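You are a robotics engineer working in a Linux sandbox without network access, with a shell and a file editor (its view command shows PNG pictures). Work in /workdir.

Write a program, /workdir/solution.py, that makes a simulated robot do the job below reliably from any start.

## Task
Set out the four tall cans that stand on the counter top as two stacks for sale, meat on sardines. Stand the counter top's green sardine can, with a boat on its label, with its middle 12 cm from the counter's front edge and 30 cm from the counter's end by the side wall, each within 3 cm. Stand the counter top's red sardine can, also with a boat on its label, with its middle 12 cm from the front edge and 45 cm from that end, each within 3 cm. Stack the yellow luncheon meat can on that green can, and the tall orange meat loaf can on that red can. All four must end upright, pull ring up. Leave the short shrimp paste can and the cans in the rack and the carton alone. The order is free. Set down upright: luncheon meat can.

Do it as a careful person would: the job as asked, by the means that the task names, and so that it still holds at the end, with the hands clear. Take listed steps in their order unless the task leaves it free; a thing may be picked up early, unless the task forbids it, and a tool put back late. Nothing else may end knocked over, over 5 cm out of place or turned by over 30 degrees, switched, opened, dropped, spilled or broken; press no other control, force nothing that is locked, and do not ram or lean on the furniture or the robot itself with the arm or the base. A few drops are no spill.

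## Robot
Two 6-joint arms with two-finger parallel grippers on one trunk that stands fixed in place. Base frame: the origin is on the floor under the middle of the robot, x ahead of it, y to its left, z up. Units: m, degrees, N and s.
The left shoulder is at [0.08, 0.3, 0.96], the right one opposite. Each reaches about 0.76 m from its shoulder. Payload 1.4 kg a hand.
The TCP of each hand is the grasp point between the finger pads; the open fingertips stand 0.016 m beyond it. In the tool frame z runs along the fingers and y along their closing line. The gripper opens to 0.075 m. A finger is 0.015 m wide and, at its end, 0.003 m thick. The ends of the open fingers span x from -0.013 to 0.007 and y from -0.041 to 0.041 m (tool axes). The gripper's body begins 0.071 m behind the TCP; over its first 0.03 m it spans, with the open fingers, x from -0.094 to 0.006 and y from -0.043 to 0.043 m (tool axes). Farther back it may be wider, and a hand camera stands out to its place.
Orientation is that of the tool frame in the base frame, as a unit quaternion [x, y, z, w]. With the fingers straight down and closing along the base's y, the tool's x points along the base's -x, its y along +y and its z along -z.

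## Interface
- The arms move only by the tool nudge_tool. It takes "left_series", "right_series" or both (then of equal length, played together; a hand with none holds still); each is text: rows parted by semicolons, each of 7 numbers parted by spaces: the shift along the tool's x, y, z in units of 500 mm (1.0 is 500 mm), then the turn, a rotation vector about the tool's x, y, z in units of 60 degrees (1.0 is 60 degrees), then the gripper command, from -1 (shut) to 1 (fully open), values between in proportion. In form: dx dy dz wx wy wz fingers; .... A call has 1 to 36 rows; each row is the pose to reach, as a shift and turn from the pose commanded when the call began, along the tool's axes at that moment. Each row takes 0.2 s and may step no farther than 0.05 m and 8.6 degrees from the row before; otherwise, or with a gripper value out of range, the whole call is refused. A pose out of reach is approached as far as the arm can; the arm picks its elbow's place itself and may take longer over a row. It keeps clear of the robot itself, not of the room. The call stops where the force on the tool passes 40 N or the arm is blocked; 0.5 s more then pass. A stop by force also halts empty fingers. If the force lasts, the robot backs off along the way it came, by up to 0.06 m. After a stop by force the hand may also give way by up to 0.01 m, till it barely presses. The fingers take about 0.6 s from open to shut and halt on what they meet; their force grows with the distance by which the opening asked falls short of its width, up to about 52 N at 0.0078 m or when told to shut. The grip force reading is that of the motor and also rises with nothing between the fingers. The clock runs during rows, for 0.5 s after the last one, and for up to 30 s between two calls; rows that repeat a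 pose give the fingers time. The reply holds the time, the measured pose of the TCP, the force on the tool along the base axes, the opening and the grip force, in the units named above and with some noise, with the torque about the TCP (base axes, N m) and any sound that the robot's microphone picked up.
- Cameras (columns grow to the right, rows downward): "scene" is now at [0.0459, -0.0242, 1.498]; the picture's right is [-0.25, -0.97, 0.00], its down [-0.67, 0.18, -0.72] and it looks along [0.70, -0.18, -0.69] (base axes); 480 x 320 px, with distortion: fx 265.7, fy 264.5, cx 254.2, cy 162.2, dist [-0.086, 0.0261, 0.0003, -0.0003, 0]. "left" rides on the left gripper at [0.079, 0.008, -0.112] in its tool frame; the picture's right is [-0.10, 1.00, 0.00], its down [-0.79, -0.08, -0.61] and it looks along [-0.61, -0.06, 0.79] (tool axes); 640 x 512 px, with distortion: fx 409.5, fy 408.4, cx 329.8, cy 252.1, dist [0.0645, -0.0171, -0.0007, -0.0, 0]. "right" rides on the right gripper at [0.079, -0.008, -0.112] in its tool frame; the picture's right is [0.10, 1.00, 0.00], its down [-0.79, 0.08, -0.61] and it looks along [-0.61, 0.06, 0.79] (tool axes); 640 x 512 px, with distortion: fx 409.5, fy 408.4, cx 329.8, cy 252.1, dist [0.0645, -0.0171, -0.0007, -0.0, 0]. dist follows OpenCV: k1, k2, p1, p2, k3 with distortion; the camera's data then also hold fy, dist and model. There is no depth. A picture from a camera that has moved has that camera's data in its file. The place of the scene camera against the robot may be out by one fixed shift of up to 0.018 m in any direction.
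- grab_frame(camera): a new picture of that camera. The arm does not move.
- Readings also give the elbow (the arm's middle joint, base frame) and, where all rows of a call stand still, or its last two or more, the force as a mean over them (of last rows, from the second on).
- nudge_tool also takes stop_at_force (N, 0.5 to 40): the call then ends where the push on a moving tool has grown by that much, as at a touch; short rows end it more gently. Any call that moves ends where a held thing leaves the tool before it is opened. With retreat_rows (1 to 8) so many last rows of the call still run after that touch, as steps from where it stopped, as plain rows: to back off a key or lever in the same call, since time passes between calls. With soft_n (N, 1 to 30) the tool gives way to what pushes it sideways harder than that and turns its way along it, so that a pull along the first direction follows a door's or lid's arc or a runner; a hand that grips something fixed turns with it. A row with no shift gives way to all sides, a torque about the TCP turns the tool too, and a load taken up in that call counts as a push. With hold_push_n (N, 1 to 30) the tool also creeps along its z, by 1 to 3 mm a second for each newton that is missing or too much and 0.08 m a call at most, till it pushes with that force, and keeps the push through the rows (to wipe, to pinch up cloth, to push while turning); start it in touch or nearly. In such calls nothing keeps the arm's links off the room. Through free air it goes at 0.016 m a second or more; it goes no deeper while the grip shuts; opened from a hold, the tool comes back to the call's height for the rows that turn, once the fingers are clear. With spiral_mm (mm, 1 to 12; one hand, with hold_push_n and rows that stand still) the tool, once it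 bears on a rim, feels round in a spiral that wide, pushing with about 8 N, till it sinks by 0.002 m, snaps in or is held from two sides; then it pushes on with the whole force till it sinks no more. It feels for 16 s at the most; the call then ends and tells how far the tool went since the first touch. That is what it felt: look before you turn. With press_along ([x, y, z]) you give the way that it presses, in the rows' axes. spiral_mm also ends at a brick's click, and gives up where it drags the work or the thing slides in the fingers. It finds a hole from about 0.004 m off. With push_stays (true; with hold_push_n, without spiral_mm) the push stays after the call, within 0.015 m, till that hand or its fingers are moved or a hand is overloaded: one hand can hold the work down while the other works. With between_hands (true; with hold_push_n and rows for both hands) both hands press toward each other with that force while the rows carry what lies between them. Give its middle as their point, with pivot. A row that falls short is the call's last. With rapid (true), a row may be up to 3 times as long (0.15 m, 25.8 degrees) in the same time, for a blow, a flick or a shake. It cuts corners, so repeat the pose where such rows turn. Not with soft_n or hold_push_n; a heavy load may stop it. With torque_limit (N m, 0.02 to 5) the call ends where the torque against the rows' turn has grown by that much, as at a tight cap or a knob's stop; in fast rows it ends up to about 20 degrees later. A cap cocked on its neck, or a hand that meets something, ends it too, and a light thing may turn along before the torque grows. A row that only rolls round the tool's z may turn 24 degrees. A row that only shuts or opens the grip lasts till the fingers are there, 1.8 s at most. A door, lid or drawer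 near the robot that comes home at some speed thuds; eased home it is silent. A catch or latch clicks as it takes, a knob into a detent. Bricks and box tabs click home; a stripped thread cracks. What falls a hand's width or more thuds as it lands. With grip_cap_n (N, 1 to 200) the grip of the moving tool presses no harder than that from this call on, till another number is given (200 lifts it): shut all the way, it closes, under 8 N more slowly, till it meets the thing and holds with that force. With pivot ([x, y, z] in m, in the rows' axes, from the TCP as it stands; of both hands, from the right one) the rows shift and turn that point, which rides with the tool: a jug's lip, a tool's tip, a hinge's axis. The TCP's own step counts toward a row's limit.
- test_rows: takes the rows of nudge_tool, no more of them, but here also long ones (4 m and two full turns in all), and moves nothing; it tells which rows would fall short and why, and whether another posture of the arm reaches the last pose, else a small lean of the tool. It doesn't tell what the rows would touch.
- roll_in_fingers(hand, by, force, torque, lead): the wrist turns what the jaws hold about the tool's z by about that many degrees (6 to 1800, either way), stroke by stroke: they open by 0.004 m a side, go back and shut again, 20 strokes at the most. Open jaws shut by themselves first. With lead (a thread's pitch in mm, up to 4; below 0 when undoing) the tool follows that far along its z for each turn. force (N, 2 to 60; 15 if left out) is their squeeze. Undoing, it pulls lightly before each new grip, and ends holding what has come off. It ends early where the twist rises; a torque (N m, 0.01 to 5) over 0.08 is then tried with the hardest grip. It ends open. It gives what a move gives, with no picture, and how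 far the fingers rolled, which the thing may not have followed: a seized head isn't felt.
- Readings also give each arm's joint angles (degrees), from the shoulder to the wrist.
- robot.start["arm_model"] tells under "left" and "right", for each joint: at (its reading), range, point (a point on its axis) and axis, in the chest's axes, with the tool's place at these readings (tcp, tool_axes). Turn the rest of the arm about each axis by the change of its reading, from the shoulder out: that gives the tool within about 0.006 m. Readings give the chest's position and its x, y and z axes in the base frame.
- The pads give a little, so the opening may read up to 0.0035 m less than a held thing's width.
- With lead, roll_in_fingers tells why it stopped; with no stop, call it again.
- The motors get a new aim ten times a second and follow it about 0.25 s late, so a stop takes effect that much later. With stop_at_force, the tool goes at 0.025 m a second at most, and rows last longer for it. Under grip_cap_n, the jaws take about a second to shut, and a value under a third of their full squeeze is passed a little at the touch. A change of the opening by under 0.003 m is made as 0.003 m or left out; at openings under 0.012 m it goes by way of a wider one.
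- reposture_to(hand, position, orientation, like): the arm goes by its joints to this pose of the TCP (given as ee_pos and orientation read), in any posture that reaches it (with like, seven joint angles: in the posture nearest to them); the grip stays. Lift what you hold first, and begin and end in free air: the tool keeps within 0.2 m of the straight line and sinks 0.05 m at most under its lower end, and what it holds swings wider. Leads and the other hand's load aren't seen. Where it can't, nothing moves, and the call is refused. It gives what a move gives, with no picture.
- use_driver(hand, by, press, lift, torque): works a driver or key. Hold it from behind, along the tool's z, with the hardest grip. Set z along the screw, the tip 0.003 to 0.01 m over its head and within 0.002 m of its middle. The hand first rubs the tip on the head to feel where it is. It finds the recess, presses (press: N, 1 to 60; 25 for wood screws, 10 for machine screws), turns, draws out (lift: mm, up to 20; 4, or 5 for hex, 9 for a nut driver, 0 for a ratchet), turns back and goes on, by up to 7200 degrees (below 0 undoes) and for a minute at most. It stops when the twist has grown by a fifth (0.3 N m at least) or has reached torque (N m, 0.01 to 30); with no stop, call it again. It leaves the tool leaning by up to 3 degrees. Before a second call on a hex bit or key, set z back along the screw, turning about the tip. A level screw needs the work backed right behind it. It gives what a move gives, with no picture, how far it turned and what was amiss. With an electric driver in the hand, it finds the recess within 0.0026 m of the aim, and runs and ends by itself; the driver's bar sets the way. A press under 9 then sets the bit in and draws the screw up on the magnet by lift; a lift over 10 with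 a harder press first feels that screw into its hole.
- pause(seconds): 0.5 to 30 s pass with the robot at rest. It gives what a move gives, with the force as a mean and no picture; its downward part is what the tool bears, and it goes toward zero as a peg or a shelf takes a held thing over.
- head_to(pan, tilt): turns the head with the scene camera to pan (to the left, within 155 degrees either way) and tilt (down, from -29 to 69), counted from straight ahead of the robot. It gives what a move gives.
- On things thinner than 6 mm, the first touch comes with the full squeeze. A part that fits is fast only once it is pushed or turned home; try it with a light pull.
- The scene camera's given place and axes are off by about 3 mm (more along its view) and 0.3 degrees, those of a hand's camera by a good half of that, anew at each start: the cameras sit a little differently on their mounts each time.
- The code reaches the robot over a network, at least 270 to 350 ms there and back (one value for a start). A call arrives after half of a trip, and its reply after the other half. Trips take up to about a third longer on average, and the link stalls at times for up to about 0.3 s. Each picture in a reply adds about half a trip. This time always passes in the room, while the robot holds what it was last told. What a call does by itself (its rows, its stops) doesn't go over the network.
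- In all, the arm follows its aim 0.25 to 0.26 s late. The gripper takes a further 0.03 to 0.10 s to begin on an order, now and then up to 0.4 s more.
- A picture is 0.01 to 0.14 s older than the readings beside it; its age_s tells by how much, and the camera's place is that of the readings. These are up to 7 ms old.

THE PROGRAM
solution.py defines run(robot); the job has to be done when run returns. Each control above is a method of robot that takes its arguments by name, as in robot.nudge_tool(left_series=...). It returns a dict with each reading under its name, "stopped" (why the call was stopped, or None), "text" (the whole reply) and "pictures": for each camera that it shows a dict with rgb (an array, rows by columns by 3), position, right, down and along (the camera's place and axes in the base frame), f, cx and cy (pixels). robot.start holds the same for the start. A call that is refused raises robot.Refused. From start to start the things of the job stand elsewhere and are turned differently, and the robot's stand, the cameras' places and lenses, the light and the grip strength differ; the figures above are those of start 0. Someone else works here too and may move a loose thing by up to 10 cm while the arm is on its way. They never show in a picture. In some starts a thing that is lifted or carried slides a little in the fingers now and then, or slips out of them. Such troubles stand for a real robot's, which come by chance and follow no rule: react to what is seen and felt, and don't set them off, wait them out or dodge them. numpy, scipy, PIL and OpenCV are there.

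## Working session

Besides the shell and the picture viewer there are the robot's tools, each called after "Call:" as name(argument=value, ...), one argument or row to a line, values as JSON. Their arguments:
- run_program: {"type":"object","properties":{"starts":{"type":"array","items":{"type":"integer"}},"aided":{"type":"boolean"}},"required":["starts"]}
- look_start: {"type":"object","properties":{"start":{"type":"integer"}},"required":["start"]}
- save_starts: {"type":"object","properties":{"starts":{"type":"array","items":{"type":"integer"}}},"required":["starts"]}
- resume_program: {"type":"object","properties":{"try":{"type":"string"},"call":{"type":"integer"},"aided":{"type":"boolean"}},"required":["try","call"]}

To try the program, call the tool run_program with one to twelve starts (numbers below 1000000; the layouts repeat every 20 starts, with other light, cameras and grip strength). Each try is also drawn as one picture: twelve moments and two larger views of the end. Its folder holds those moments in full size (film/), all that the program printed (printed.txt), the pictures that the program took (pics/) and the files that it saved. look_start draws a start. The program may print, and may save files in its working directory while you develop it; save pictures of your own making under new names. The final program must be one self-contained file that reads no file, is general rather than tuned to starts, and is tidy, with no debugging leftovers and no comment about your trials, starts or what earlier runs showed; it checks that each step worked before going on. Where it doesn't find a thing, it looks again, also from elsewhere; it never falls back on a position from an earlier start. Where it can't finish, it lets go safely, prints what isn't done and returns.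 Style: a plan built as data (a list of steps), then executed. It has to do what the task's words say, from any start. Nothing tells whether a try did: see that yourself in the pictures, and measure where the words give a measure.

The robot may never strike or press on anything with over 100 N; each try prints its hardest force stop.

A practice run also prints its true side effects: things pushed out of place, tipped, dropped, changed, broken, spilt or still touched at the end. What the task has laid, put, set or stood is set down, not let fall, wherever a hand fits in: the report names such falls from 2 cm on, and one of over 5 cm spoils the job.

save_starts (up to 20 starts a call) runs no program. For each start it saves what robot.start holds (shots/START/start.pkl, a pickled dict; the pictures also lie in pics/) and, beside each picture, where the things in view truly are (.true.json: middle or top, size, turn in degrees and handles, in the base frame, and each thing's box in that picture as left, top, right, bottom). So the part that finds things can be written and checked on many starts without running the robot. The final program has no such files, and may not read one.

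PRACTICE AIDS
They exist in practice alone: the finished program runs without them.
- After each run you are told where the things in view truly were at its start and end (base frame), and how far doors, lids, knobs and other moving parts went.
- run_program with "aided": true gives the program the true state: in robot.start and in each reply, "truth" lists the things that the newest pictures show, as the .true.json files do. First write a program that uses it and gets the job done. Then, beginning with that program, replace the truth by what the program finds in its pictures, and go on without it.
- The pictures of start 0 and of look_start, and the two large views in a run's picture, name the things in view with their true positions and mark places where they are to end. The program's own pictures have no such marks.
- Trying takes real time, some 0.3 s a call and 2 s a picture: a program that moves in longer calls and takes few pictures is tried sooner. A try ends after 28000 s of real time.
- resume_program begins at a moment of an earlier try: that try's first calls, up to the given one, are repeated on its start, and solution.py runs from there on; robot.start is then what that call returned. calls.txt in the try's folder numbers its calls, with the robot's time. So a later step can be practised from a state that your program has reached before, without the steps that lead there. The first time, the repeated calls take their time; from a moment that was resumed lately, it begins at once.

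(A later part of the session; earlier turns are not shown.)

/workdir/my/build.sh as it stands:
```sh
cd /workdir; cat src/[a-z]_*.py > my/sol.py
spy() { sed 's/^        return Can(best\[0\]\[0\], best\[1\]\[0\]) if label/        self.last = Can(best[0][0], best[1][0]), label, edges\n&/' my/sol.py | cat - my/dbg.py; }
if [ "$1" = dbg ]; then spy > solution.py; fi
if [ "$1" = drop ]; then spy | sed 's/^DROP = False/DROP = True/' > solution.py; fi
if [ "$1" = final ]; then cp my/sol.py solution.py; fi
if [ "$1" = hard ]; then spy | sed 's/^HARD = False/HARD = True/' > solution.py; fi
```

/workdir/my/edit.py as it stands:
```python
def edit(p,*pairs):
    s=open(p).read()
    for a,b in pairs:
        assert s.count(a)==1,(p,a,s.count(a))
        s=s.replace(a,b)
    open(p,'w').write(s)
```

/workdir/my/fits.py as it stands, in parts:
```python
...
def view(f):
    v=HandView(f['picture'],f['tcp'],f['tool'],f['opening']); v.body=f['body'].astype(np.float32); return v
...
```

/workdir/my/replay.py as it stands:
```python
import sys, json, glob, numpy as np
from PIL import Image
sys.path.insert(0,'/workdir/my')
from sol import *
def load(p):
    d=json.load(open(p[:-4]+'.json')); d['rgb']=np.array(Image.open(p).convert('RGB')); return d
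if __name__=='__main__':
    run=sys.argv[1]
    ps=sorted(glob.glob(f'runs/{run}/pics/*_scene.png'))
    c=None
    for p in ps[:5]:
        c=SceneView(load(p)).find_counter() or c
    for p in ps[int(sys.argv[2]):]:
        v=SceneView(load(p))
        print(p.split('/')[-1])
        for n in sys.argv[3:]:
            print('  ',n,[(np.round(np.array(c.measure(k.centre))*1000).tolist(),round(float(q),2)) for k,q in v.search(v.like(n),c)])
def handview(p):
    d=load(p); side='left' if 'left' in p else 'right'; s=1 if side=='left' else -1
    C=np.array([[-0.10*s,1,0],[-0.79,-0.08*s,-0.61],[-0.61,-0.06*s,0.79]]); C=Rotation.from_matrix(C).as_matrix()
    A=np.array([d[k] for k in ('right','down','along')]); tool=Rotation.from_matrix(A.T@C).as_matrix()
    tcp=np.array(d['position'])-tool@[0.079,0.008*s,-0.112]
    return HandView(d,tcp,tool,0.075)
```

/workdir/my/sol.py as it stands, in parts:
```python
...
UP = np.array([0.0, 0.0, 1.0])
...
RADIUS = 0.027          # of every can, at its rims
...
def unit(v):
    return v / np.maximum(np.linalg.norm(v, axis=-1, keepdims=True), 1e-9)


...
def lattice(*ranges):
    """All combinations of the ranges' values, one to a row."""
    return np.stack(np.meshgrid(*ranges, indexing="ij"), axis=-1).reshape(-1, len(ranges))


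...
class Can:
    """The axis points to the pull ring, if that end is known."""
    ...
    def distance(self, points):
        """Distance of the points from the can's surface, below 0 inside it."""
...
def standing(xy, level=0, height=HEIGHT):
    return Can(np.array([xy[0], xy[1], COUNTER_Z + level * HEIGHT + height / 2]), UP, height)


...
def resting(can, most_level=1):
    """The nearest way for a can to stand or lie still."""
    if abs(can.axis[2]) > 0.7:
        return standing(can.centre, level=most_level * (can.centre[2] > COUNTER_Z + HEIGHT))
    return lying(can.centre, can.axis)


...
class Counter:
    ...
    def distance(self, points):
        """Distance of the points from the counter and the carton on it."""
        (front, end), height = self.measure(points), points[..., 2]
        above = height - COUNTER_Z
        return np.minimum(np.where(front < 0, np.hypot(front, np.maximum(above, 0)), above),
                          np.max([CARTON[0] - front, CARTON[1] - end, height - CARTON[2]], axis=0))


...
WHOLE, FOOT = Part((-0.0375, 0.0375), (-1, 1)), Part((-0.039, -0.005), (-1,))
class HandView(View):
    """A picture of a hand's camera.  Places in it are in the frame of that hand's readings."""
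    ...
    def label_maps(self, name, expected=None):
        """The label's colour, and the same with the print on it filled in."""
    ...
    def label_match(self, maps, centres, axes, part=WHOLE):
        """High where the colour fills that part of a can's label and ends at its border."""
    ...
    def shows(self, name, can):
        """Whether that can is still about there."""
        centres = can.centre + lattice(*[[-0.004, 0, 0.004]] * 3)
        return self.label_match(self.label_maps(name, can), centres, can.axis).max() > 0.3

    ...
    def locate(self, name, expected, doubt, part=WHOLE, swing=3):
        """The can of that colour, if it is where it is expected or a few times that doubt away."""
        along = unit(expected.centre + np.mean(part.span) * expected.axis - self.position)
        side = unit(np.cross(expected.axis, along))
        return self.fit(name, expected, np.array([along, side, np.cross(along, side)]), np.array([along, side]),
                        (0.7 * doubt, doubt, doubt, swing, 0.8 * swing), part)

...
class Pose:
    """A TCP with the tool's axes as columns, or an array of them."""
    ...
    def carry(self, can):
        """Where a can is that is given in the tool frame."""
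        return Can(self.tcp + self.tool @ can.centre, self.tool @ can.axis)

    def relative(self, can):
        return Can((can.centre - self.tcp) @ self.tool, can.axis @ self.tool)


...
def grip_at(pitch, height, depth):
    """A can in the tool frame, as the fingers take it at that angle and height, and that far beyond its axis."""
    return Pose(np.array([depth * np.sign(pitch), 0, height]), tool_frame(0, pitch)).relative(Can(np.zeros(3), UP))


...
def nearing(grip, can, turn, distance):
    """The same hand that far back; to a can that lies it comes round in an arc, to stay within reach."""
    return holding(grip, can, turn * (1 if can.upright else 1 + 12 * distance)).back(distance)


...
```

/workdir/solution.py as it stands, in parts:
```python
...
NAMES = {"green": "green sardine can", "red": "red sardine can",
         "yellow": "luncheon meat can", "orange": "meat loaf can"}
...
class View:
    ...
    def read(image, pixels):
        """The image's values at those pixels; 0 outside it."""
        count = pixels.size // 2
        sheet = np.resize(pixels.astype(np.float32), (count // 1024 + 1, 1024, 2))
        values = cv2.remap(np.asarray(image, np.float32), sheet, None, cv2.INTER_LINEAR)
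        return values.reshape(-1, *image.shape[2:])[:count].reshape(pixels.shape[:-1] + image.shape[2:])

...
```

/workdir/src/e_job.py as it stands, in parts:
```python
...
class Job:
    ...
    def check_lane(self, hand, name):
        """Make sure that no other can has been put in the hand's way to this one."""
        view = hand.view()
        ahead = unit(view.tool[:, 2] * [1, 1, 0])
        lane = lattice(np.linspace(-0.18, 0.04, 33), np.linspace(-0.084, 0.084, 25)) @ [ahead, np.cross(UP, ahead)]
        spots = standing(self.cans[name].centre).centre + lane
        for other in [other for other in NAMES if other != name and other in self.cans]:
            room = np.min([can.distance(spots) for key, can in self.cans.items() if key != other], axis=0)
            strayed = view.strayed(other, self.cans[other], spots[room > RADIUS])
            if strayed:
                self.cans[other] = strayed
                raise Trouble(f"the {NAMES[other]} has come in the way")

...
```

```bash
cd /workdir && cat my/t_plan.py; cat my/dbg.py | head -120; diff old/solution_029.py <(cat src/a_head.py src/b_vision.py src/c_arm.py src/d_plan.py src/e_job.py)
```

```text
import sys,time,json; sys.path.insert(0,'my')
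from t_lanes import *
def play(J,s):
    o='%2d'%s; t0=time.time()
    sid=[J.counter.place(*p) for p in SIDINGS]
    for n in range(12):
        P=Planner(PLAN,J.counter,J.hands,sid,[],{}); m=P.next_move(J.cans); e=P.easiest_way(tuple(J.cans.items()),1)[0]
        if m is None: break
        ob=P.surroundings[m.hand]+[c for k,c in J.cans.items() if k!=m.can]
        L=P.lanes(m.hand,m.grip,J.cans[m.can]); room=np.min([(x.distance(L.centres)-L.radii).min(-1).reshape(-1,len(TURNS)).min(0) for x in ob],0)[list(TURNS).index(m.turn)]
        e1=P.easiest_move(J.cans,m.can,m.goal,m.base)[0]
        o+='|%s%s%s %s%.0f %.0f r%.0f e%.1f'%(m.can[0].upper(),'>%.2f,%.2f'%J.counter.measure(m.goal.centre) if m.goal in sid+P.beds else '','' if m.goal.upright else 'LIE%.0f'%np.degrees(np.arctan2(m.goal.axis[1],m.goal.axis[0])),m.hand.side[0],np.degrees(np.arctan2(-m.grip.axis[0],-m.grip.axis[2])),m.turn,room*1000,e1)
        J.cans[m.can]=m.goal
    print(o,'left %.1f'%e,'%.0fs'%(time.time()-t0),flush=True)
if __name__=='__main__':
  for s in (map(int,sys.argv[1:]) if len(sys.argv)>1 else range(20)): play(setup(s),s)


# ---- development wrapper (not part of the final program)
import pickle as _pk, traceback as _tb, copy as _cp
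_LOG = []
_run = run
MOST_MOVES = 16
DROP = False
HARD = False
def _pr(*a):
    open('trace.txt', 'a').write(' '.join(map(str, a)) + '\n')
def _mm(v): return np.round(np.asarray(v) * 1000, 1).tolist()
class _Spy:
    def __init__(s, r):
        s.r = r; s.start = r.start; s.Refused = r.Refused; s.true = {}; s.tilt = {}; s.t = 0; s.held = None; s.corner = None
        s.upd(r.start)
    def upd(s, rep):
        s.t = rep.get('time_s', s.t)
        T = rep.get('truth') or []
        boats = sorted([t for t in T if t['name'].startswith('boat')], key=lambda t: t['centre'][1])
        for t in T:
            n = t['name']
            if n == 'counter top': s.corner = np.array(t['top']) - [0.282, 0.618, 0]
            if n.startswith('boat'):
                if 'green' not in s.true or 'red' not in s.true:
                    if len(boats) < 2: continue
                    k = 'green' if t is boats[0] else 'red'
                else:
                    k = min(('green', 'red'), key=lambda k: np.linalg.norm(s.true[k] - t['centre']))
                    if s.held in ('green', 'red') and np.linalg.norm(s.true[k] - t['centre']) > 0.004: k = s.held
            elif n.startswith('lunch'): k = 'yellow'
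            elif n.startswith('meat'): k = 'orange'
            else: continue
            if k in s.true and k != s.held and (np.linalg.norm(s.true[k] - t['centre']) > 0.003 or abs(s.tilt[k] - t['tilt']) > 3):
                _say('   TRUE moved', k, _mm(s.true[k]), '->', _mm(t['centre']), t['tilt'])
            s.true[k] = np.array(t['centre']); s.tilt[k] = t['tilt']
    def __getattr__(s, name):
        f = getattr(s.r, name)
        def call(**kw):
            rep = f(**kw); s.upd(rep)
            if HARD:
                for cam, pic in (rep.get('pictures') or {}).items():
                    pic['rgb'] = np.clip(pic['rgb'] * _GAIN[cam], 0, 255).astype(np.uint8)
            _LOG.append((name, kw, {k: v for k, v in rep.items() if k != 'pictures'}))
            return rep
        return call
_S = [None]
_GAIN = dict(scene=1, left=1, right=1); _BLIND = []
_spot = Job.spot
Job.spot = lambda self, name, *a: name not in _BLIND and _spot(self, name, *a)
_swh = Job.spot_with_hand
def _swh2(self, hand, name):
    last = self.cans.get(name); r = _swh(self, hand, name); S = _S[0]; c = self.cans.get(name)
    _pr('LOOKOUT', hand.side, name, r, 'kept' if c is last else (_mm(c.centre - S.true.get(name, 0)), c.upright))
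    return r
Job.spot_with_hand = _swh2
def _say(*a):
    _pr('%.0fs' % (_S[0].t if _S[0] else 0), *a); print('%.0fs' % (_S[0].t if _S[0] else 0), *a)
_fit = HandView.fit
def _fit2(self, name, expected, *a):
    r = _fit(self, name, expected, *a); S = _S[0]
    can, ql, qe = self.last
    _LOG.append(('fit', dict(picture=self.picture, tcp=self.tcp, tool=self.tool, opening=2 * self.half_opening, name=name, expected=(expected.centre, expected.axis), args=a[:3], part=(a[3].span, a[3].ends) if len(a) > 3 else None,
                             body=self.body > 0.5, found=(can.centre, can.axis), q=(ql, qe), true=_cp.deepcopy(S.true), tilt=dict(S.tilt), t=S.t, ok=r is not None), None))
    _pr('  fit', name, 'OK' if r else 'NONE', 'd', _mm(can.centre - expected.centre), 'tilt', np.round(np.degrees(can.axis[:2]), 1).tolist(), 'q %.2f %.2f' % (ql, qe), 'vs true', _mm(can.centre - S.true[name]) if name in S.true else '', S.tilt.get(name))
    return r
HandView.fit = _fit2
_follow = Hand.follow
def _follow2(self, path, slack=SLACK):
    p0 = self.pose()
    try: _follow(self, path, slack)
    finally:
        p = self.pose()
        _pr('%.0fs' % _S[0].t, self.side, 'move', _mm(path.tcp[-1] - p0.tcp), 'err', _mm(p.tcp - path.tcp[-1]), np.round(Rotation.from_matrix(p.tool @ path.tool[-1].T).as_rotvec(degrees=True), 1).tolist(), 'shift', _mm(self.shift), 'op', self.opening, '' if slack else 'NF')
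Hand.follow = _follow2
_rim = HandView.locate_rim
def _rim2(self, expected):
    r = _rim(self, expected); S = _S[0]
    _LOG.append(('rim', dict(picture=self.picture, tcp=self.tcp, tool=self.tool, opening=2 * self.half_opening, expected=(expected.centre, expected.axis), body=self.body > 0.5, found=r and (r.centre, r.axis), true=_cp.deepcopy(S.true), t=S.t), None))
    _pr('  rim', _mm(r.centre - expected.centre) if r else 'NONE')
    return r
HandView.locate_rim = _rim2
_glance = Job.glance
def _glance2(self, names, least=0.0):
    before = dict(self.cans); seen = _glance(self, names); S = _S[0]
    _LOG.append(('scene', dict(names=list(names), least=least, counter=(self.counter.corner, self.counter.inward, self.counter.lengthwise), before={k: (c.centre, c.axis) for k, c in before.items()}, picture=self.scene.picture, true=_cp.deepcopy(S.true), tilt=dict(S.tilt), corner=S.corner, t=S.t), None))
    _pr('GLANCE', least, 'unseen', set(names) - seen, {k: (_mm(self.counter.measure(c.centre)), int(1000 * c.centre[2])) for k, c in self.cans.items() if c is not before.get(k)})
    return seen
Job.glance = _glance2
_co = Job.check_others
def _co2(self):
    before = dict(self.cans); _co(self)
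    ch = {k: (_mm(self.counter.measure(c.centre)), int(1000 * c.centre[2])) for k, c in self.cans.items() if c is not before.get(k)}
    if ch: _pr('OTHERS', ch)
Job.check_others = _co2
_take = Job.take
def _take2(self, hand, name, grip, azimuth, *a):
    _pr('TAKE', name, hand.side, 'az', azimuth, 'pitch', round(np.degrees(np.arctan2(-grip.axis[0], -grip.axis[2]))))
    _take(self, hand, name, grip, azimuth, *a)
Job.take = _take2
_mis = Job.misplacement
def _mis2(self, hand, base):
    e = _mis(self, hand, base); S = _S[0]; c = hand.pose().carry(hand.held); u = self.cans[base]
    if S.true: _pr('  MIS', _mm(e), 'foot off', _mm(c.foot + e - u.top), 'centre off', _mm(c.centre + e - u.top - UP * HEIGHT / 2), 'true', _mm(S.true[self.carried] - S.true[base] - UP * HEIGHT), S.tilt[self.carried])
    else: _pr('  MIS', _mm(e), 'foot off', _mm(c.foot + e - u.top))
    return e
Job.misplacement = _mis2
_att = Job.attempt
def _att2(self, purpose, action, *a):
    def act(*a):
        try: action(*a)
        except Trouble as t: _pr('TROUBLE', purpose, t); raise
    return _att(self, purpose, act, *a)
Job.attempt = _att2
_setf = Hand.set_fingers
def _setf2(self, c):
    S = _S[0]
    if c < 0 and S.true and self.fingers > 0: S.held = min(S.true, key=lambda k: np.linalg.norm(S.true[k] - self.read_pose().tcp))
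    b = S.true.get(S.held); bt = S.tilt.get(S.held)
    _setf(self, c)
992c992
<     """Chooses the next move by playing the steps through, in every order that they allow."""
---
>     """Chooses the next move by playing the steps through, in every order that they allow.
994,995c994,999
<     def __init__(self, steps, counter, hands, sidings, failed):
<         self.steps, self.counter, self.sidings, self.failed = steps, counter, sidings, failed
---
>     It knows the moves that failed, and the landings: where a can came to stand that was aimed at a place.
>     """
> 
>     def __init__(self, steps, counter, hands, sidings, failed, landings):
>         self.steps, self.counter, self.sidings = steps, counter, sidings
>         self.failed, self.landings = failed, landings
1029c1033,1034
<                 later, _ = self.easiest_way(tuple({**cans, name: goal}.items()), detours - detour)
---
>                 after = {**cans, name: self.landings.get(goal, goal)}
>                 later, _ = self.easiest_way(tuple(after.items()), detours - detour)
1037c1042
<                 for siding in self.sidings * (detours > 0):
---
>                 for siding in [siding for siding in self.sidings if detours and apart(siding, cans[name]) > RADIUS]:
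1099,1100c1104,1105
<     def unmoved(self, name, can):
<         return name in self.cans and apart(can, self.cans[name]) < 0.015
---
>     def is_at(self, name, place):
>         return name in self.cans and apart(place, self.cans[name]) < 0.015
1108c1113
<         return supported and (room > 0.009 or self.unmoved(name, can))
---
>         return supported and (room > 0.009 or self.is_at(name, can))
1115c1120
<             quality += 0.12 * self.unmoved(name, can) + 0.08 * stacked - 0.05 * (not can.upright)
---
>             quality += 0.12 * self.is_at(name, can) + 0.08 * stacked - 0.05 * (not can.upright)
1498c1503
<         failed = []
---
>         failed, landings, move = [], {}, None
1500a1506,1507
>             if move and not move.base and self.is_at(move.can, move.goal) and self.cans[move.can].upright:
>                 landings[move.goal] = self.cans[move.can]
1503c1510
<             move = Planner(steps, self.counter, self.hands, self.sidings(), failed).next_move(self.cans)
---
>             move = Planner(steps, self.counter, self.hands, self.sidings(), failed, landings).next_move(self.cans)
```

```bash
cd /workdir && sh my/build.sh && cat > my/t_129.py <<'EOF'
import sys; sys.path.insert(0,'my')
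from replay import *
import sol
def fitq(v,name,exp,doubt):
    out={}
    lm,em=v.label_match,v.edge_match
    r=v.locate(name,exp,doubt)
    if r is None: return None
    maps=v.label_maps(name,exp)
    return (np.round((r.centre-exp.centre)@v.tool*1000,1), round(float(lm(maps,r.centre[None],r.axis[None])[0]),2), round(float(em(v.fine_edges,r.centre[None],r.axis[None],WHOLE)[0]),2))
for n,d in [('091',.16),('094',.11),('098',.07),('100',.04),('106',0),('114',.16),('118',.11),('121',.07),('123',.04),('126',0)]:
    v=handview(f'runs/029_start129/pics/{n}_right.png')
    g=grip_at(55,0.007,0.004); can=standing([0,0])
    rel=nearing(g,can,0.,d).relative(can)
    exp=Pose(v.tcp,v.tool).carry(rel)
    print(n,d,np.round(exp.axis,2),fitq(v,'yellow',exp,0.016 if d==.16 else 0.006),fitq(v,'yellow',exp,0.016), v.shows('yellow',exp))
EOF
OMP_NUM_THREADS=1 python my/t_129.py; sed -n 85,135p runs/029_start129/calls.txt | cut -c1-200
```

```text
091 0.16 [-0.01 -0.04  1.  ] (array([ 3.3, -6.2,  3. ]), 0.89, 0.39) (array([ 3.3, -6.2,  3. ]), 0.89, 0.39) True
094 0.11 [-0.01 -0.04  1.  ] (array([8. , 8.3, 1.4]), 0.47, 0.21) (array([  7.9, -11.8, -11.7]), 0.37, 0.28) True
098 0.07 [-0.03 -0.04  1.  ] (array([ 2.2,  2.9, -8.2]), 0.47, 0.27) (array([ 2.8,  3. , -9.5]), 0.47, 0.27) True
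100 0.04 [-0.03 -0.04  1.  ] (array([  4.4,  -1. , -11.4]), 0.54, 0.27) (array([  4.7,  -1. , -11.6]), 0.53, 0.27) True
106 0 [-0.03 -0.03  1.  ] (array([ 0.2,  0. , -7.6]), 0.46, 0.22) (array([ 15.8,   2.7, -19.5]), 0.59, 0.27) True
114 0.16 [-0.04 -0.02  1.  ] (array([ 1.1, -2.8,  5.4]), 0.92, 0.29) (array([ 1.1, -2.8,  5.4]), 0.92, 0.29) True
118 0.11 [-0.04 -0.03  1.  ] (array([-0.1,  1. , -1.7]), 0.91, 0.3) (array([-0.1,  0.9,  6.6]), 0.88, 0.32) True
121 0.07 [-0.04 -0.03  1.  ] (array([ 0.2, -0.1, -2.8]), 0.91, 0.34) (array([ 0.2, -0.1, -2.8]), 0.91, 0.34) True
123 0.04 [-0.03 -0.03  1.  ] (array([ 0.1, -0.9,  1.5]), 0.85, 0.37) (array([ 0.1, -0.9,  1.5]), 0.85, 0.37) True
126 0 [-0.05 -0.03  1.  ] (array([ 2.6, -0. , -1.5]), 0.84, 0.38) (array([ 2.6, -0. , -1.5]), 0.84, 0.38) True
85 147.7 s nudge_tool
86 149.5 s nudge_tool
87 150.7 s nudge_tool
88 151.0 s grab_frame
89 153.4 s nudge_tool
90 155.4 s nudge_tool
91 158.1 s nudge_tool
92 162.3 s nudge_tool
93 162.6 s grab_frame
94 170.5 s nudge_tool
95 170.8 s grab_frame
96 172.2 s grab_frame
97 174.4 s nudge_tool
98 174.7 s grab_frame
99 176.0 s grab_frame
100 178.0 s nudge_tool
101 178.3 s grab_frame
102 181.1 s nudge_tool
103 181.4 s grab_frame
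104 184.8 s nudge_tool
105 185.1 s grab_frame
106 187.3 s nudge_tool
107 187.6 s grab_frame
108 190.1 s grab_frame
109 193.2 s nudge_tool
110 193.4 s grab_frame
111 199.7 s nudge_tool
112 203.2 s nudge_tool
113 203.5 s grab_frame
114 206.5 s grab_frame
115 209.1 s grab_frame
116 211.9 s nudge_tool
117 213.1 s nudge_tool
118 213.4 s grab_frame
119 216.0 s grab_frame
120 219.2 s nudge_tool
121 219.4 s grab_frame
122 221.9 s grab_frame
123 225.4 s nudge_tool
124 228.0 s nudge_tool
125 231.7 s nudge_tool
126 235.2 s nudge_tool
127 235.5 s grab_frame
128 245.8 s nudge_tool
129 246.1 s grab_frame
130 247.3 s grab_frame
131 249.5 s nudge_tool
132 249.8 s grab_frame
133 251.3 s grab_frame
134 253.3 s nudge_tool
135 253.6 s grab_frame
```

```bash
cd /workdir && ls runs | sed 's/_start.*//' | uniq -c | tr '\n' ' '; ls runs/*/*.pkl 2>/dev/null | wc -l; ls runs/*/*.pkl | sed 's/_start.*//' | uniq -c | tr '\n' ' '; ls my; sed -n 120,200p my/dbg.py
```

```text
      1 002       1 003       1 004       8 005       4 006       4 007       4 008       6 009       8 010       1 011       1 012       1 013       4 014       4 015       5 016       8 017       4 018      10 019       6 025       7 026       2 027      10 028      10 029 79
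      1 runs/003       1 runs/004       8 runs/005       4 runs/006       4 runs/007       4 runs/008       6 runs/009       8 runs/010       1 runs/011       1 runs/012       1 runs/013       4 runs/014       4 runs/015       5 runs/016       8 runs/017       4 runs/018       6 runs/025       7 runs/026       2 runs/027 a.png
b.png
bad.py
build.sh
cols.py
dbg.py
edit.py
ends.pkl
ends.py
ends028.png
ends029.png
exp1.py
exp2.py
exp3.py
exp_look.py
exphead.py
explib.py
extra.py
fits.py
gainset.pkl
hand117.png
hist.py
hist2.py
hue.pkl
intr.pkl
kin.py
lag.py
m0.png
m12.png
m16.png
m4.png
m8.png
maps.py
mk_lane.py
mk_scenes.py
o107.png
o107b.png
p1.txt
p2.txt
refit.pkl
refit.py
replay.py
rings.py
rings2.py
sc.py
scenes.pkl
sheet.py
show.py
sol.py
sol_prev.py
t_123.py
t_129.py
t_202.py
t_202b.py
t_end.py
t_err.py
t_expo.py
t_fric.py
t_gain.py
t_gl.py
t_hand.py
t_hue.py
t_intr.py
t_intr2.py
t_intr3.py
t_lane.py
t_lanes.py
t_lie.py
t_lie2.py
t_lie3.py
t_look.py
t_ly.py
t_plan.py
t_plan2.py
t_poss.py
t_reach.py
t_rim.py
t_ring.py
t_sc2.py
t_sc3.py
t_scene.py
t_tilt.py
t_wb.py
tri.py
vis.py
w1.py
w2.py
w3.py
w4.py
watchset.py
z.png
zoom.py
    _setf(self, c)
    if S.held: _pr('FINGERS', c, S.held, _mm(b), bt, '->', _mm(S.true[S.held]), S.tilt[S.held], 'op', self.opening, 'twist', np.round(Rotation.from_matrix(self.twist).as_rotvec(degrees=True), 1).tolist())
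    if c > 0: S.held = None
Hand.set_fingers = _setf2
_ring = HandView.ring_match
def _ring2(self, can, end):
    r = _ring(self, can, end); _say('RING', r and round(float(r), 3))
    return r
HandView.ring_match = _ring2
_put = Job.put; _drops = [0]
def _put2(self, hand, goal, base=None):
    S = _S[0]; _pr('PUT', self.carried, _mm(self.counter.measure(goal.centre)), goal.axis.round(2), base)
    if any(t > 60 for t in S.tilt.values()): _drops[0] = 9
    if DROP and base and _drops[0] < 4:
        _drops[0] += 1; _say('DROP', self.carried); p = hand.pose()
        d = unit((goal.centre - p.tcp) * [1, 1, 0]); hand.go(p.shifted(0.09 * UP)); p = hand.pose()
        hand.go(p.shifted(-0.02 * d)); rows = ';'.join('%f %f %f 0 0 0 %d' % (*(d * 0.02 * k @ hand.aim.tool / 0.5), 1 if k > 1 else -1) for k in (1, 2, 3, 4))
        hand.readings.update(self.robot.nudge_tool(**{hand.side + '_series': rows})); hand.aim = hand.read_pose(); hand.set_fingers(-1)
    _put(self, hand, goal, base)
Job.put = _put2
def run(robot):
    S = _S[0] = _Spy(robot)
    if HARD:
        v = View(robot.start['pictures']['scene']); level = np.median(v.read(v.rgb, v.project(lattice(np.linspace(0.42, 0.72, 20), np.linspace(-0.2, 0.3, 30), [COUNTER_Z])))[:, 0])
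        mode = int(v.rgb.sum()) % 3
        if mode == 0: _GAIN['scene'] = 0.98 / level
        if mode == 1: _GAIN['left'] = _GAIN['right'] = 1.5
        if mode == 2: _BLIND.append('orange')
        print('MODE', _GAIN, _BLIND)
    try: _run(S)
    except Exception: print(_tb.format_exc()[-900:])
    finally:
        if S.corner is not None and len(S.true) == 4:
            T = S.true
            print('END t %.0f green' % S.t, _mm((T['green'] - S.corner - [0.12, 0.30, 0])[:2]), 'red', _mm((T['red'] - S.corner - [0.12, 0.45, 0])[:2]), 'y-g', _mm(T['yellow'] - T['green']), 'o-r', _mm(T['orange'] - T['red']), list(S.tilt.values()))
        _pk.dump(_LOG, open('log.pkl', 'wb'))
```

```bash
cd /workdir && cat my/t_lane.py; cat my/refit.py | head -60
```

```text
import sys,time,json; sys.path.insert(0,'my')
from sol import *
from t_scene import names
import pickle
np.set_printoptions(linewidth=200,suppress=True,precision=0)
s=int(sys.argv[1])
class R: start=pickle.load(open(f'shots/{s}/start.pkl','rb'))
T=json.load(open(f'shots/{s}/pics/000_scene.true.json'))['things']
fl=[t for t in T if 'front flap' in t['name']]; ct=[t for t in T if t['name']=='counter top']
c=np.array(ct[0]['top'][:2]) if ct else np.array(fl[0]['centre'][:2])-[0.023,0.25]
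J=Job(R); J.counter=Counter(np.r_[c-[0.282,0.618],0.92],np.array([1.,0,0]),np.array([0,1.,0]))
for h in J.hands:
    p=J.park_pose(h); h.readings[h.side+'_ee_pos']=p.tcp; h.readings[h.side+'_orientation']=Rotation.from_matrix(p.tool).as_quat()
J.cans={k:standing(t['centre']) for k,t in names(T).items()}
for st in PLAN[:2]: J.cans[st.can]=st.goal(J)
h=J.hands[1]; az=np.arange(0,76,7.5); print(az, J.cans['yellow'])
for g in ((55,.014),(45,0.014)):
  P=holding(grip_at(*g),J.cans['yellow'],az)
  for d in (0,0.02,0.04,0.07,0.11,0.16):
    print(g,d,J.room(h,P.back(d),J.obstacles(h,{'yellow'}))*1000, np.degrees(h.solve(P.back(d))[0][5]))
import sys; sys.path.insert(0,'my')
from fits import *
from multiprocessing import Pool
np.set_printoptions(precision=1,suppress=True,linewidth=180)
def one(a):
    run,i,f=a; v=view(f); e=Can(*f['expected']); held=f['args'][2][1]==0.001
    loc=(lambda n,c: v.locate_held(n,c)) if held else (lambda n,c: v.locate(n,c,f['args'][2][1]))
    t=time.time(); r=loc(f['name'],e); t=time.time()-t; L=v.last; neg=[]
    if i%4==0:
        for n in NAMES:
            if n!=f['name']: loc(n,e); neg.append((n,'name',)+v.last[1:])
        if not held:
            side=unit(np.cross(UP,e.centre-v.position))
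            for sg in (-1,1):
                loc(f['name'],Can(e.centre+side*sg*(0.045+3*f['args'][2][1]),e.axis))
                if np.linalg.norm(v.last[0].centre-L[0].centre)>0.015: neg.append((f['name'],'shift%d'%sg)+v.last[1:])
    return dict(run=run,i=i,name=f['name'],held=held,doubt=f['args'][2][1],can=(L[0].centre,L[0].axis),q=L[1:],ok=r is not None,old=f['found'],oldq=f['q'],neg=neg,t=t,exp=f['expected'])
if __name__=='__main__':
    jobs=[(run,i,f) for run in sys.argv[1:] for i,f in enumerate(load(run))]
    R=Pool(2).map(one,jobs); pickle.dump(R,open('my/refit.pkl','wb'))
    print(len(R),'mean t',np.mean([r['t'] for r in R]))
    for r in R:
        d=(r['can'][0]-r['old'][0])*1000
        if not r['ok'] or np.linalg.norm(d)>4 or r['q'][1]+0.3*r['q'][0]<0.42: print(r['run'],r['i'],r['name'],r['held'],r['doubt'],'d old',d,'d exp',(r['can'][0]-r['exp'][0])*1000,'q %.2f %.2f'%r['q'],'old %.2f %.2f'%r['oldq'],r['ok'])
    N=sorted([(n[3]+0.3*n[2],r['run'],r['i'],r['name'],n) for r in R for n in r['neg'] if n[2]>0.2],reverse=True)
    for n in N[:25]: print('NEG %.2f'%n[0],n[1:4],n[4][:2],'%.2f %.2f'%n[4][2:])
```

```bash
cd /workdir && cat my/fits.py && cat > my/t_self.py <<'EOF'
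import sys,glob,pickle; sys.path.insert(0,'my')
from replay import *
from multiprocessing import Pool
def margins(view,name,can,others):
    ahead=unit(view.tool[:,2]*[1,1,0])
    lane=lattice(np.linspace(-0.18,0.04,33),np.linspace(-0.084,0.084,25))@[ahead,np.cross(UP,ahead)]
    spots=standing(can.centre).centre+lane
    spots[:,2]+=can.centre[2]-resting(can).centre[2]
    if others:
        room=np.min([c.distance(spots) for c in others],axis=0); spots=spots[room>RADIUS]
    maps=view.label_maps(name)
    there=can.centre+lattice(*[np.linspace(-0.021,0.021,7)]*2,[0])
    m=view.label_match(maps,spots,UP)
    return float(m.max()),float(view.label_match(maps,there,can.axis).max()),spots[np.argmax(m)]-can.centre
def one(run):
    out=[]
    try: L=pickle.load(open(run+'/log.pkl','rb'))
    except Exception as e: return out
    for i,(k,f,_) in enumerate(L):
        if k!='fit' or not f.get('ok') or f.get('part') not in (None,(WHOLE.span,WHOLE.ends)) or f['opening']<0.07: continue
        try: v=HandView(f['picture'],f['tcp'],f['tool'],f['opening'])
        except Exception as e: continue
        can=Can(*f['found'])
        if abs((can.centre-f['tcp'])@f['tool'][:,1])>0.06: continue
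        T=f['true']
        if f['name'] not in T: continue
        off=can.centre-T[f['name']]
        others=[standing(T[n]+off) for n in T if n!=f['name']]
        a,b,d=margins(v,f['name'],can,others)
        out.append((a-b,a,b,run,i,f['name'],np.round(d*1000).tolist(),f['q']))
    return out
if __name__=='__main__':
    for n,d in [('091',.16),('094',.11),('098',.07),('100',.04),('106',0),('114',.16),('118',.11),('121',.07),('123',.04),('126',0)]:
        v=handview(f'runs/029_start129/pics/{n}_right.png')
        g=grip_at(55,0.007,0.004); can=standing([0,0])
        exp=Pose(v.tcp,v.tool).carry(nearing(g,can,0.,d).relative(can))
        print(n,margins(v,'yellow',Can(exp.centre,UP),[]))
    runs=[r for r in sorted(glob.glob('runs/0*')) if int(r[5:8])>=14]
    R=sum(Pool(2).map(one,runs),[])
    print(len(R))
    for r in sorted(R,reverse=True)[:20]: print('%.2f %.2f %.2f'%r[:3],*r[3:7],'%.2f %.2f'%tuple(r[7]))
    print(np.percentile([r[7][0] for r in R],[0,0.5,1,2,5,10,50]))
EOF
OMP_NUM_THREADS=1 timeout 560 python my/t_self.py
```

```text
import sys,glob,time; sys.path.insert(0,'my')
from sol import *
from t_hand import outline
import pickle
def load(run):
    return [e[1] for e in pickle.load(open(f'runs/{run}/log.pkl','rb')) if e[0]=='fit']
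def view(f):
    v=HandView(f['picture'],f['tcp'],f['tool'],f['opening']); v.body=f['body'].astype(np.float32); return v
def tile(v,cans,text,size=330,half=None):
    c=np.clip(v.project(cans[0][0].centre),(half or 0)*0.8,None); half=half or max(70,0.075*v.picture['f']/np.linalg.norm(cans[0][0].centre-v.position))
    S=3; im=cv2.resize(v.picture['rgb'][:,:,::-1],None,fx=S,fy=S,interpolation=cv2.INTER_CUBIC)
    m=cv2.resize(v.body,None,fx=S,fy=S)>0.5; im[m]=im[m]//2+np.uint8([70,0,0])
    for can,col in cans: outline(im,v,can,col,S)
    k=size/(2*half*S); M=np.array([[-k,0,size/2+k*c[0]*S],[0,-k,size/2+k*c[1]*S]])
    im=cv2.warpAffine(cv2.GaussianBlur(im,(0,0),max(0.3/k,0.1)),M,(size,size)); cv2.putText(im,text,(3,14),0,0.42,(255,255,255),1); return im
def sheet(ims,n=6):
    while len(ims)%n: ims.append(ims[0]*0)
    cv2.imwrite('my/a.png',np.vstack([np.hstack(ims[i:i+n]) for i in range(0,len(ims),n)]))
if __name__=='__main__':
    F=load(sys.argv[1]); ims=[]
    for i in map(int,sys.argv[2:]):
        f=F[i]; v=view(f); ims.append(tile(v,[(Can(*f['found']),(255,0,255)),(Can(*f['expected']),(0,255,255))],'%d %s %.2f %.2f'%(i,f['name'],*f['q'])))
    sheet(ims)
091 (0.7306718478600184, 0.7541976095770397, array([ 0.00602827, -0.00377127,  0.        ]))
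094 (0.7236591128129807, 0.4845469128517877, array([-0.0187852 , -0.04566188,  0.        ]))
098 (0.8556573241322606, 0.5411926598775955, array([-0.02850289, -0.04899641,  0.        ]))
100 (0.7926425404876832, 0.5085491891233077, array([-0.0231145 , -0.03634515,  0.        ]))
106 (0.8587970115998211, 0.6525408915649087, array([-0.02046207, -0.02999074,  0.        ]))
114 (0.7221399645542815, 0.795646961042214, array([-0.0050806 , -0.00634059,  0.        ]))
118 (0.8709126312729149, 0.8778557935020043, array([-0.00077225, -0.00098292,  0.        ]))
121 (0.8832883283030242, 0.8905264707969591, array([-0.0007653 , -0.00098834,  0.        ]))
123 (0.8151109088034857, 0.8285582499046411, array([0.00764653, 0.0098884 , 0.        ]))
126 (0.8436385255965386, 0.7632545088969054, array([-0.00077953, -0.00097716,  0.        ]))
1291
0.13 0.67 0.55 runs/017_start45 15 green [-57.0, -41.0, 0.0] 0.42 0.29
0.11 0.90 0.79 runs/018_start23 19 red [-7.0, 4.0, 0.0] 0.79 0.41
0.11 0.94 0.83 runs/018_start12 54 red [-7.0, 4.0, 0.0] 0.83 0.39
0.10 0.90 0.80 runs/016_start23 16 red [-7.0, 4.0, 0.0] 0.80 0.42
0.10 0.90 0.80 runs/016_start23 19 red [-7.0, 4.0, 0.0] 0.80 0.41
0.10 0.91 0.82 runs/026_start107 81 red [-7.0, -4.0, 0.0] 0.82 0.39
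0.09 0.93 0.83 runs/018_start12 57 red [-7.0, 4.0, 0.0] 0.83 0.38
0.09 0.86 0.78 runs/026_start201 371 red [-7.0, -4.0, 0.0] 0.78 0.43
0.08 0.90 0.82 runs/026_start107 84 red [-7.0, -4.0, 0.0] 0.82 0.40
0.08 0.89 0.81 runs/018_start23 16 red [-7.0, 4.0, 0.0] 0.81 0.41
0.08 0.85 0.78 runs/018_start23 66 green [-8.0, -2.0, 0.0] 0.77 0.45
0.08 0.86 0.78 runs/018_start12 19 green [-7.0, -4.0, 0.0] 0.78 0.45
0.06 0.83 0.77 runs/016_start12 19 green [-7.0, -4.0, 0.0] 0.77 0.44
0.06 0.39 0.33 runs/016_start23 164 yellow [17.0, -50.0, 0.0] 0.55 0.31
0.05 0.83 0.78 runs/017_start56 113 red [-6.0, 6.0, 0.0] 0.78 0.40
0.05 0.87 0.82 runs/026_start213 63 red [-6.0, 6.0, 0.0] 0.78 0.37
0.05 0.91 0.86 runs/026_start202 194 yellow [3.0, 12.0, 0.0] 0.87 0.34
0.05 0.59 0.55 runs/016_start23 155 yellow [5.0, -3.0, 0.0] 0.82 0.27
0.05 0.49 0.44 runs/016_start23 158 yellow [5.0, -3.0, 0.0] 0.71 0.28
0.05 0.86 0.81 runs/026_start217 191 yellow [3.0, 12.0, 0.0] 0.81 0.40
[0.26250123 0.4223868  0.48602887 0.61231059 0.71400974 0.76530039
 0.86787663]
```

```bash
cd /workdir && mkdir -p old/src9 && cp src/*.py old/src9/ && python - <<'EOF'
import sys; sys.path.insert(0,'my')
from edit import edit
edit('src/e_job.py',
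('''        """Make sure that no other can has been put in the hand's way to this one."""''',
 '''        """Make sure that no can, this one included, has been moved into the hand's way."""'''),
('''        for other in [other for other in NAMES if other != name and other in self.cans]:''',
 '''        for other in [other for other in NAMES if other in self.cans]:'''))
EOF
sh my/build.sh final && python -c "import ast;ast.parse(open('solution.py').read())" && awk 'length>120' solution.py | wc -l && md5sum solution.py && (OMP_NUM_THREADS=1 python my/t_plan.py 0 1 2 3 4 5 6 7 8 9 > my/p1.txt & OMP_NUM_THREADS=1 python my/t_plan.py 10 11 12 13 14 15 16 17 18 19 > my/p2.txt; wait; cat my/p1.txt my/p2.txt | cut -c1-220)
```

```text
0
2ed9b1442efdb588418d3f1972b7061c  solution.py
 0|O>0.12,0.30 r62 52 r15 e2.4|R>0.12,0.45 l55 -30 r23 e1.2|O l55 -30 r24 e1.3|G>0.12,0.30 r55 30 r23 e1.2|Y r55 52 r18 e1.6 left 0.0 12s
 1|O>0.12,0.30 r55 30 r16 e2.0|R>0.12,0.45 l55 -30 r23 e1.1|O l55 -30 r24 e1.3|G>0.12,0.30 r55 30 r23 e1.1|Y r55 75 r23 e1.5 left 0.0 11s
 2|O>0.12,0.30 r55 30 r23 e1.3|R>0.12,0.45 l55 -30 r23 e1.2|O r55 30 r24 e1.3|G>0.12,0.30 r55 30 r23 e1.2|Y r55 68 r18 e1.7 left 0.0 11s
 3|R>0.12,0.45 l55 -30 r23 e1.2|G>0.12,0.30 r55 30 r23 e1.2|O l55 -68 r23 e1.4|Y r55 75 r18 e1.7 left 0.0 9s
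 4|R>0.12,0.45 l55 -30 r23 e1.2|G>0.12,0.30 r55 30 r23 e1.2|O l55 -60 r23 e1.4|Y r47 52 r19 e1.6 left 0.0 10s
 5|G>0.12,0.30 r55 30 r23 e1.2|O>0.10,0.21 r55 22 r21 e1.4|Y l55 -60 r21 e1.5|R>0.12,0.45 l55 -30 r23 e1.2|O r55 30 r24 e1.4 left 0.0 10s
 6|R>0.12,0.45 l55 -30 r23 e1.2|G>0.12,0.30 r55 30 r23 e1.2|O l55 -52 r23 e1.4|Y r62 52 r15 e2.1 left 0.0 9s
 7|R>0.12,0.45 l55 -30 r23 e1.2|O r47 60 r16 e2.3|G>0.12,0.30 r55 30 r23 e1.2|Y r55 68 r23 e1.4 left 0.0 9s
 8|R>0.12,0.45 l55 -30 r23 e1.2|G>0.12,0.30 r55 38 r23 e1.2|O l55 -68 r23 e1.4|Y r55 68 r17 e1.7 left 0.0 10s
 9|R>0.12,0.45 l55 -30 r23 e1.2|G>0.12,0.30 r55 30 r23 e1.2|Y r55 68 r23 e1.4|O l55 -68 r17 e1.7 left 0.0 12s
10|R>0.12,0.45 l55 -30 r23 e1.1|G>0.12,0.30 r55 30 r23 e1.2|O l55 -68 r19 e1.5|Y r55 75 r18 e1.6 left 0.0 9s
11|Y>0.12,0.45 l55 -30 r23 e1.3|G>0.12,0.30 r55 30 r23 e1.2|Y l55 -30 r24 e1.3|R>0.12,0.45 l55 -30 r23 e1.2|O l55 -60 r21 e1.4 left 0.0 11s
12|R>0.12,0.45 l55 -30 r23 e1.1|G>0.12,0.30 r55 30 r23 e1.2|Y r55 68 r19 e1.6|O l47 -45 r17 e1.9 left 0.0 9s
13|G>0.12,0.30 r55 30 r23 e1.2|R>0.12,0.45 l55 -30 r23 e1.2|O l55 -75 r16 e1.8|Y r47 52 r15 e2.2 left 0.0 9s
14|O>0.12,0.30 r55 30 r22 e1.3|R>0.12,0.45 l55 -30 r23 e1.2|O l55 -30 r24 e1.3|G>0.12,0.30 r55 30 r23 e1.2|Y r55 68 r20 e1.5 left 0.0 11s
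15|G>0.12,0.30 r55 30 r23 e1.2|R>0.12,0.45 l55 -30 r23 e1.2|O l55 -52 r23 e1.4|Y r55 52 r23 e1.4 left 0.0 9s
16|O>0.12,0.30 r55 30 r18 e1.4|R>0.12,0.45 l55 -30 r23 e1.2|O r55 30 r24 e1.3|G>0.12,0.30 r55 30 r23 e1.2|Y r47 45 r17 e1.8 left 0.0 10s
17|R>0.12,0.45 l55 -30 r23 e1.2|G>0.12,0.30 r55 38 r22 e1.2|Y r55 75 r15 e2.1|O l55 -68 r12 e2.7 left 0.0 9s
18|Y>0.12,0.45 l55 -22 r22 e1.3|G>0.12,0.30 r55 30 r23 e1.2|Y l55 -30 r24 e1.3|R>0.12,0.45 l55 -30 r23 e1.2|O l55 -60 r23 e1.4 left 0.0 12s
19|R>0.12,0.45 l55 -30 r23 e1.2|G>0.12,0.30 r55 45 r23 e1.3|Y r55 52 r23 e1.4|O l55 -52 r23 e1.4 left 0.0 12s
```

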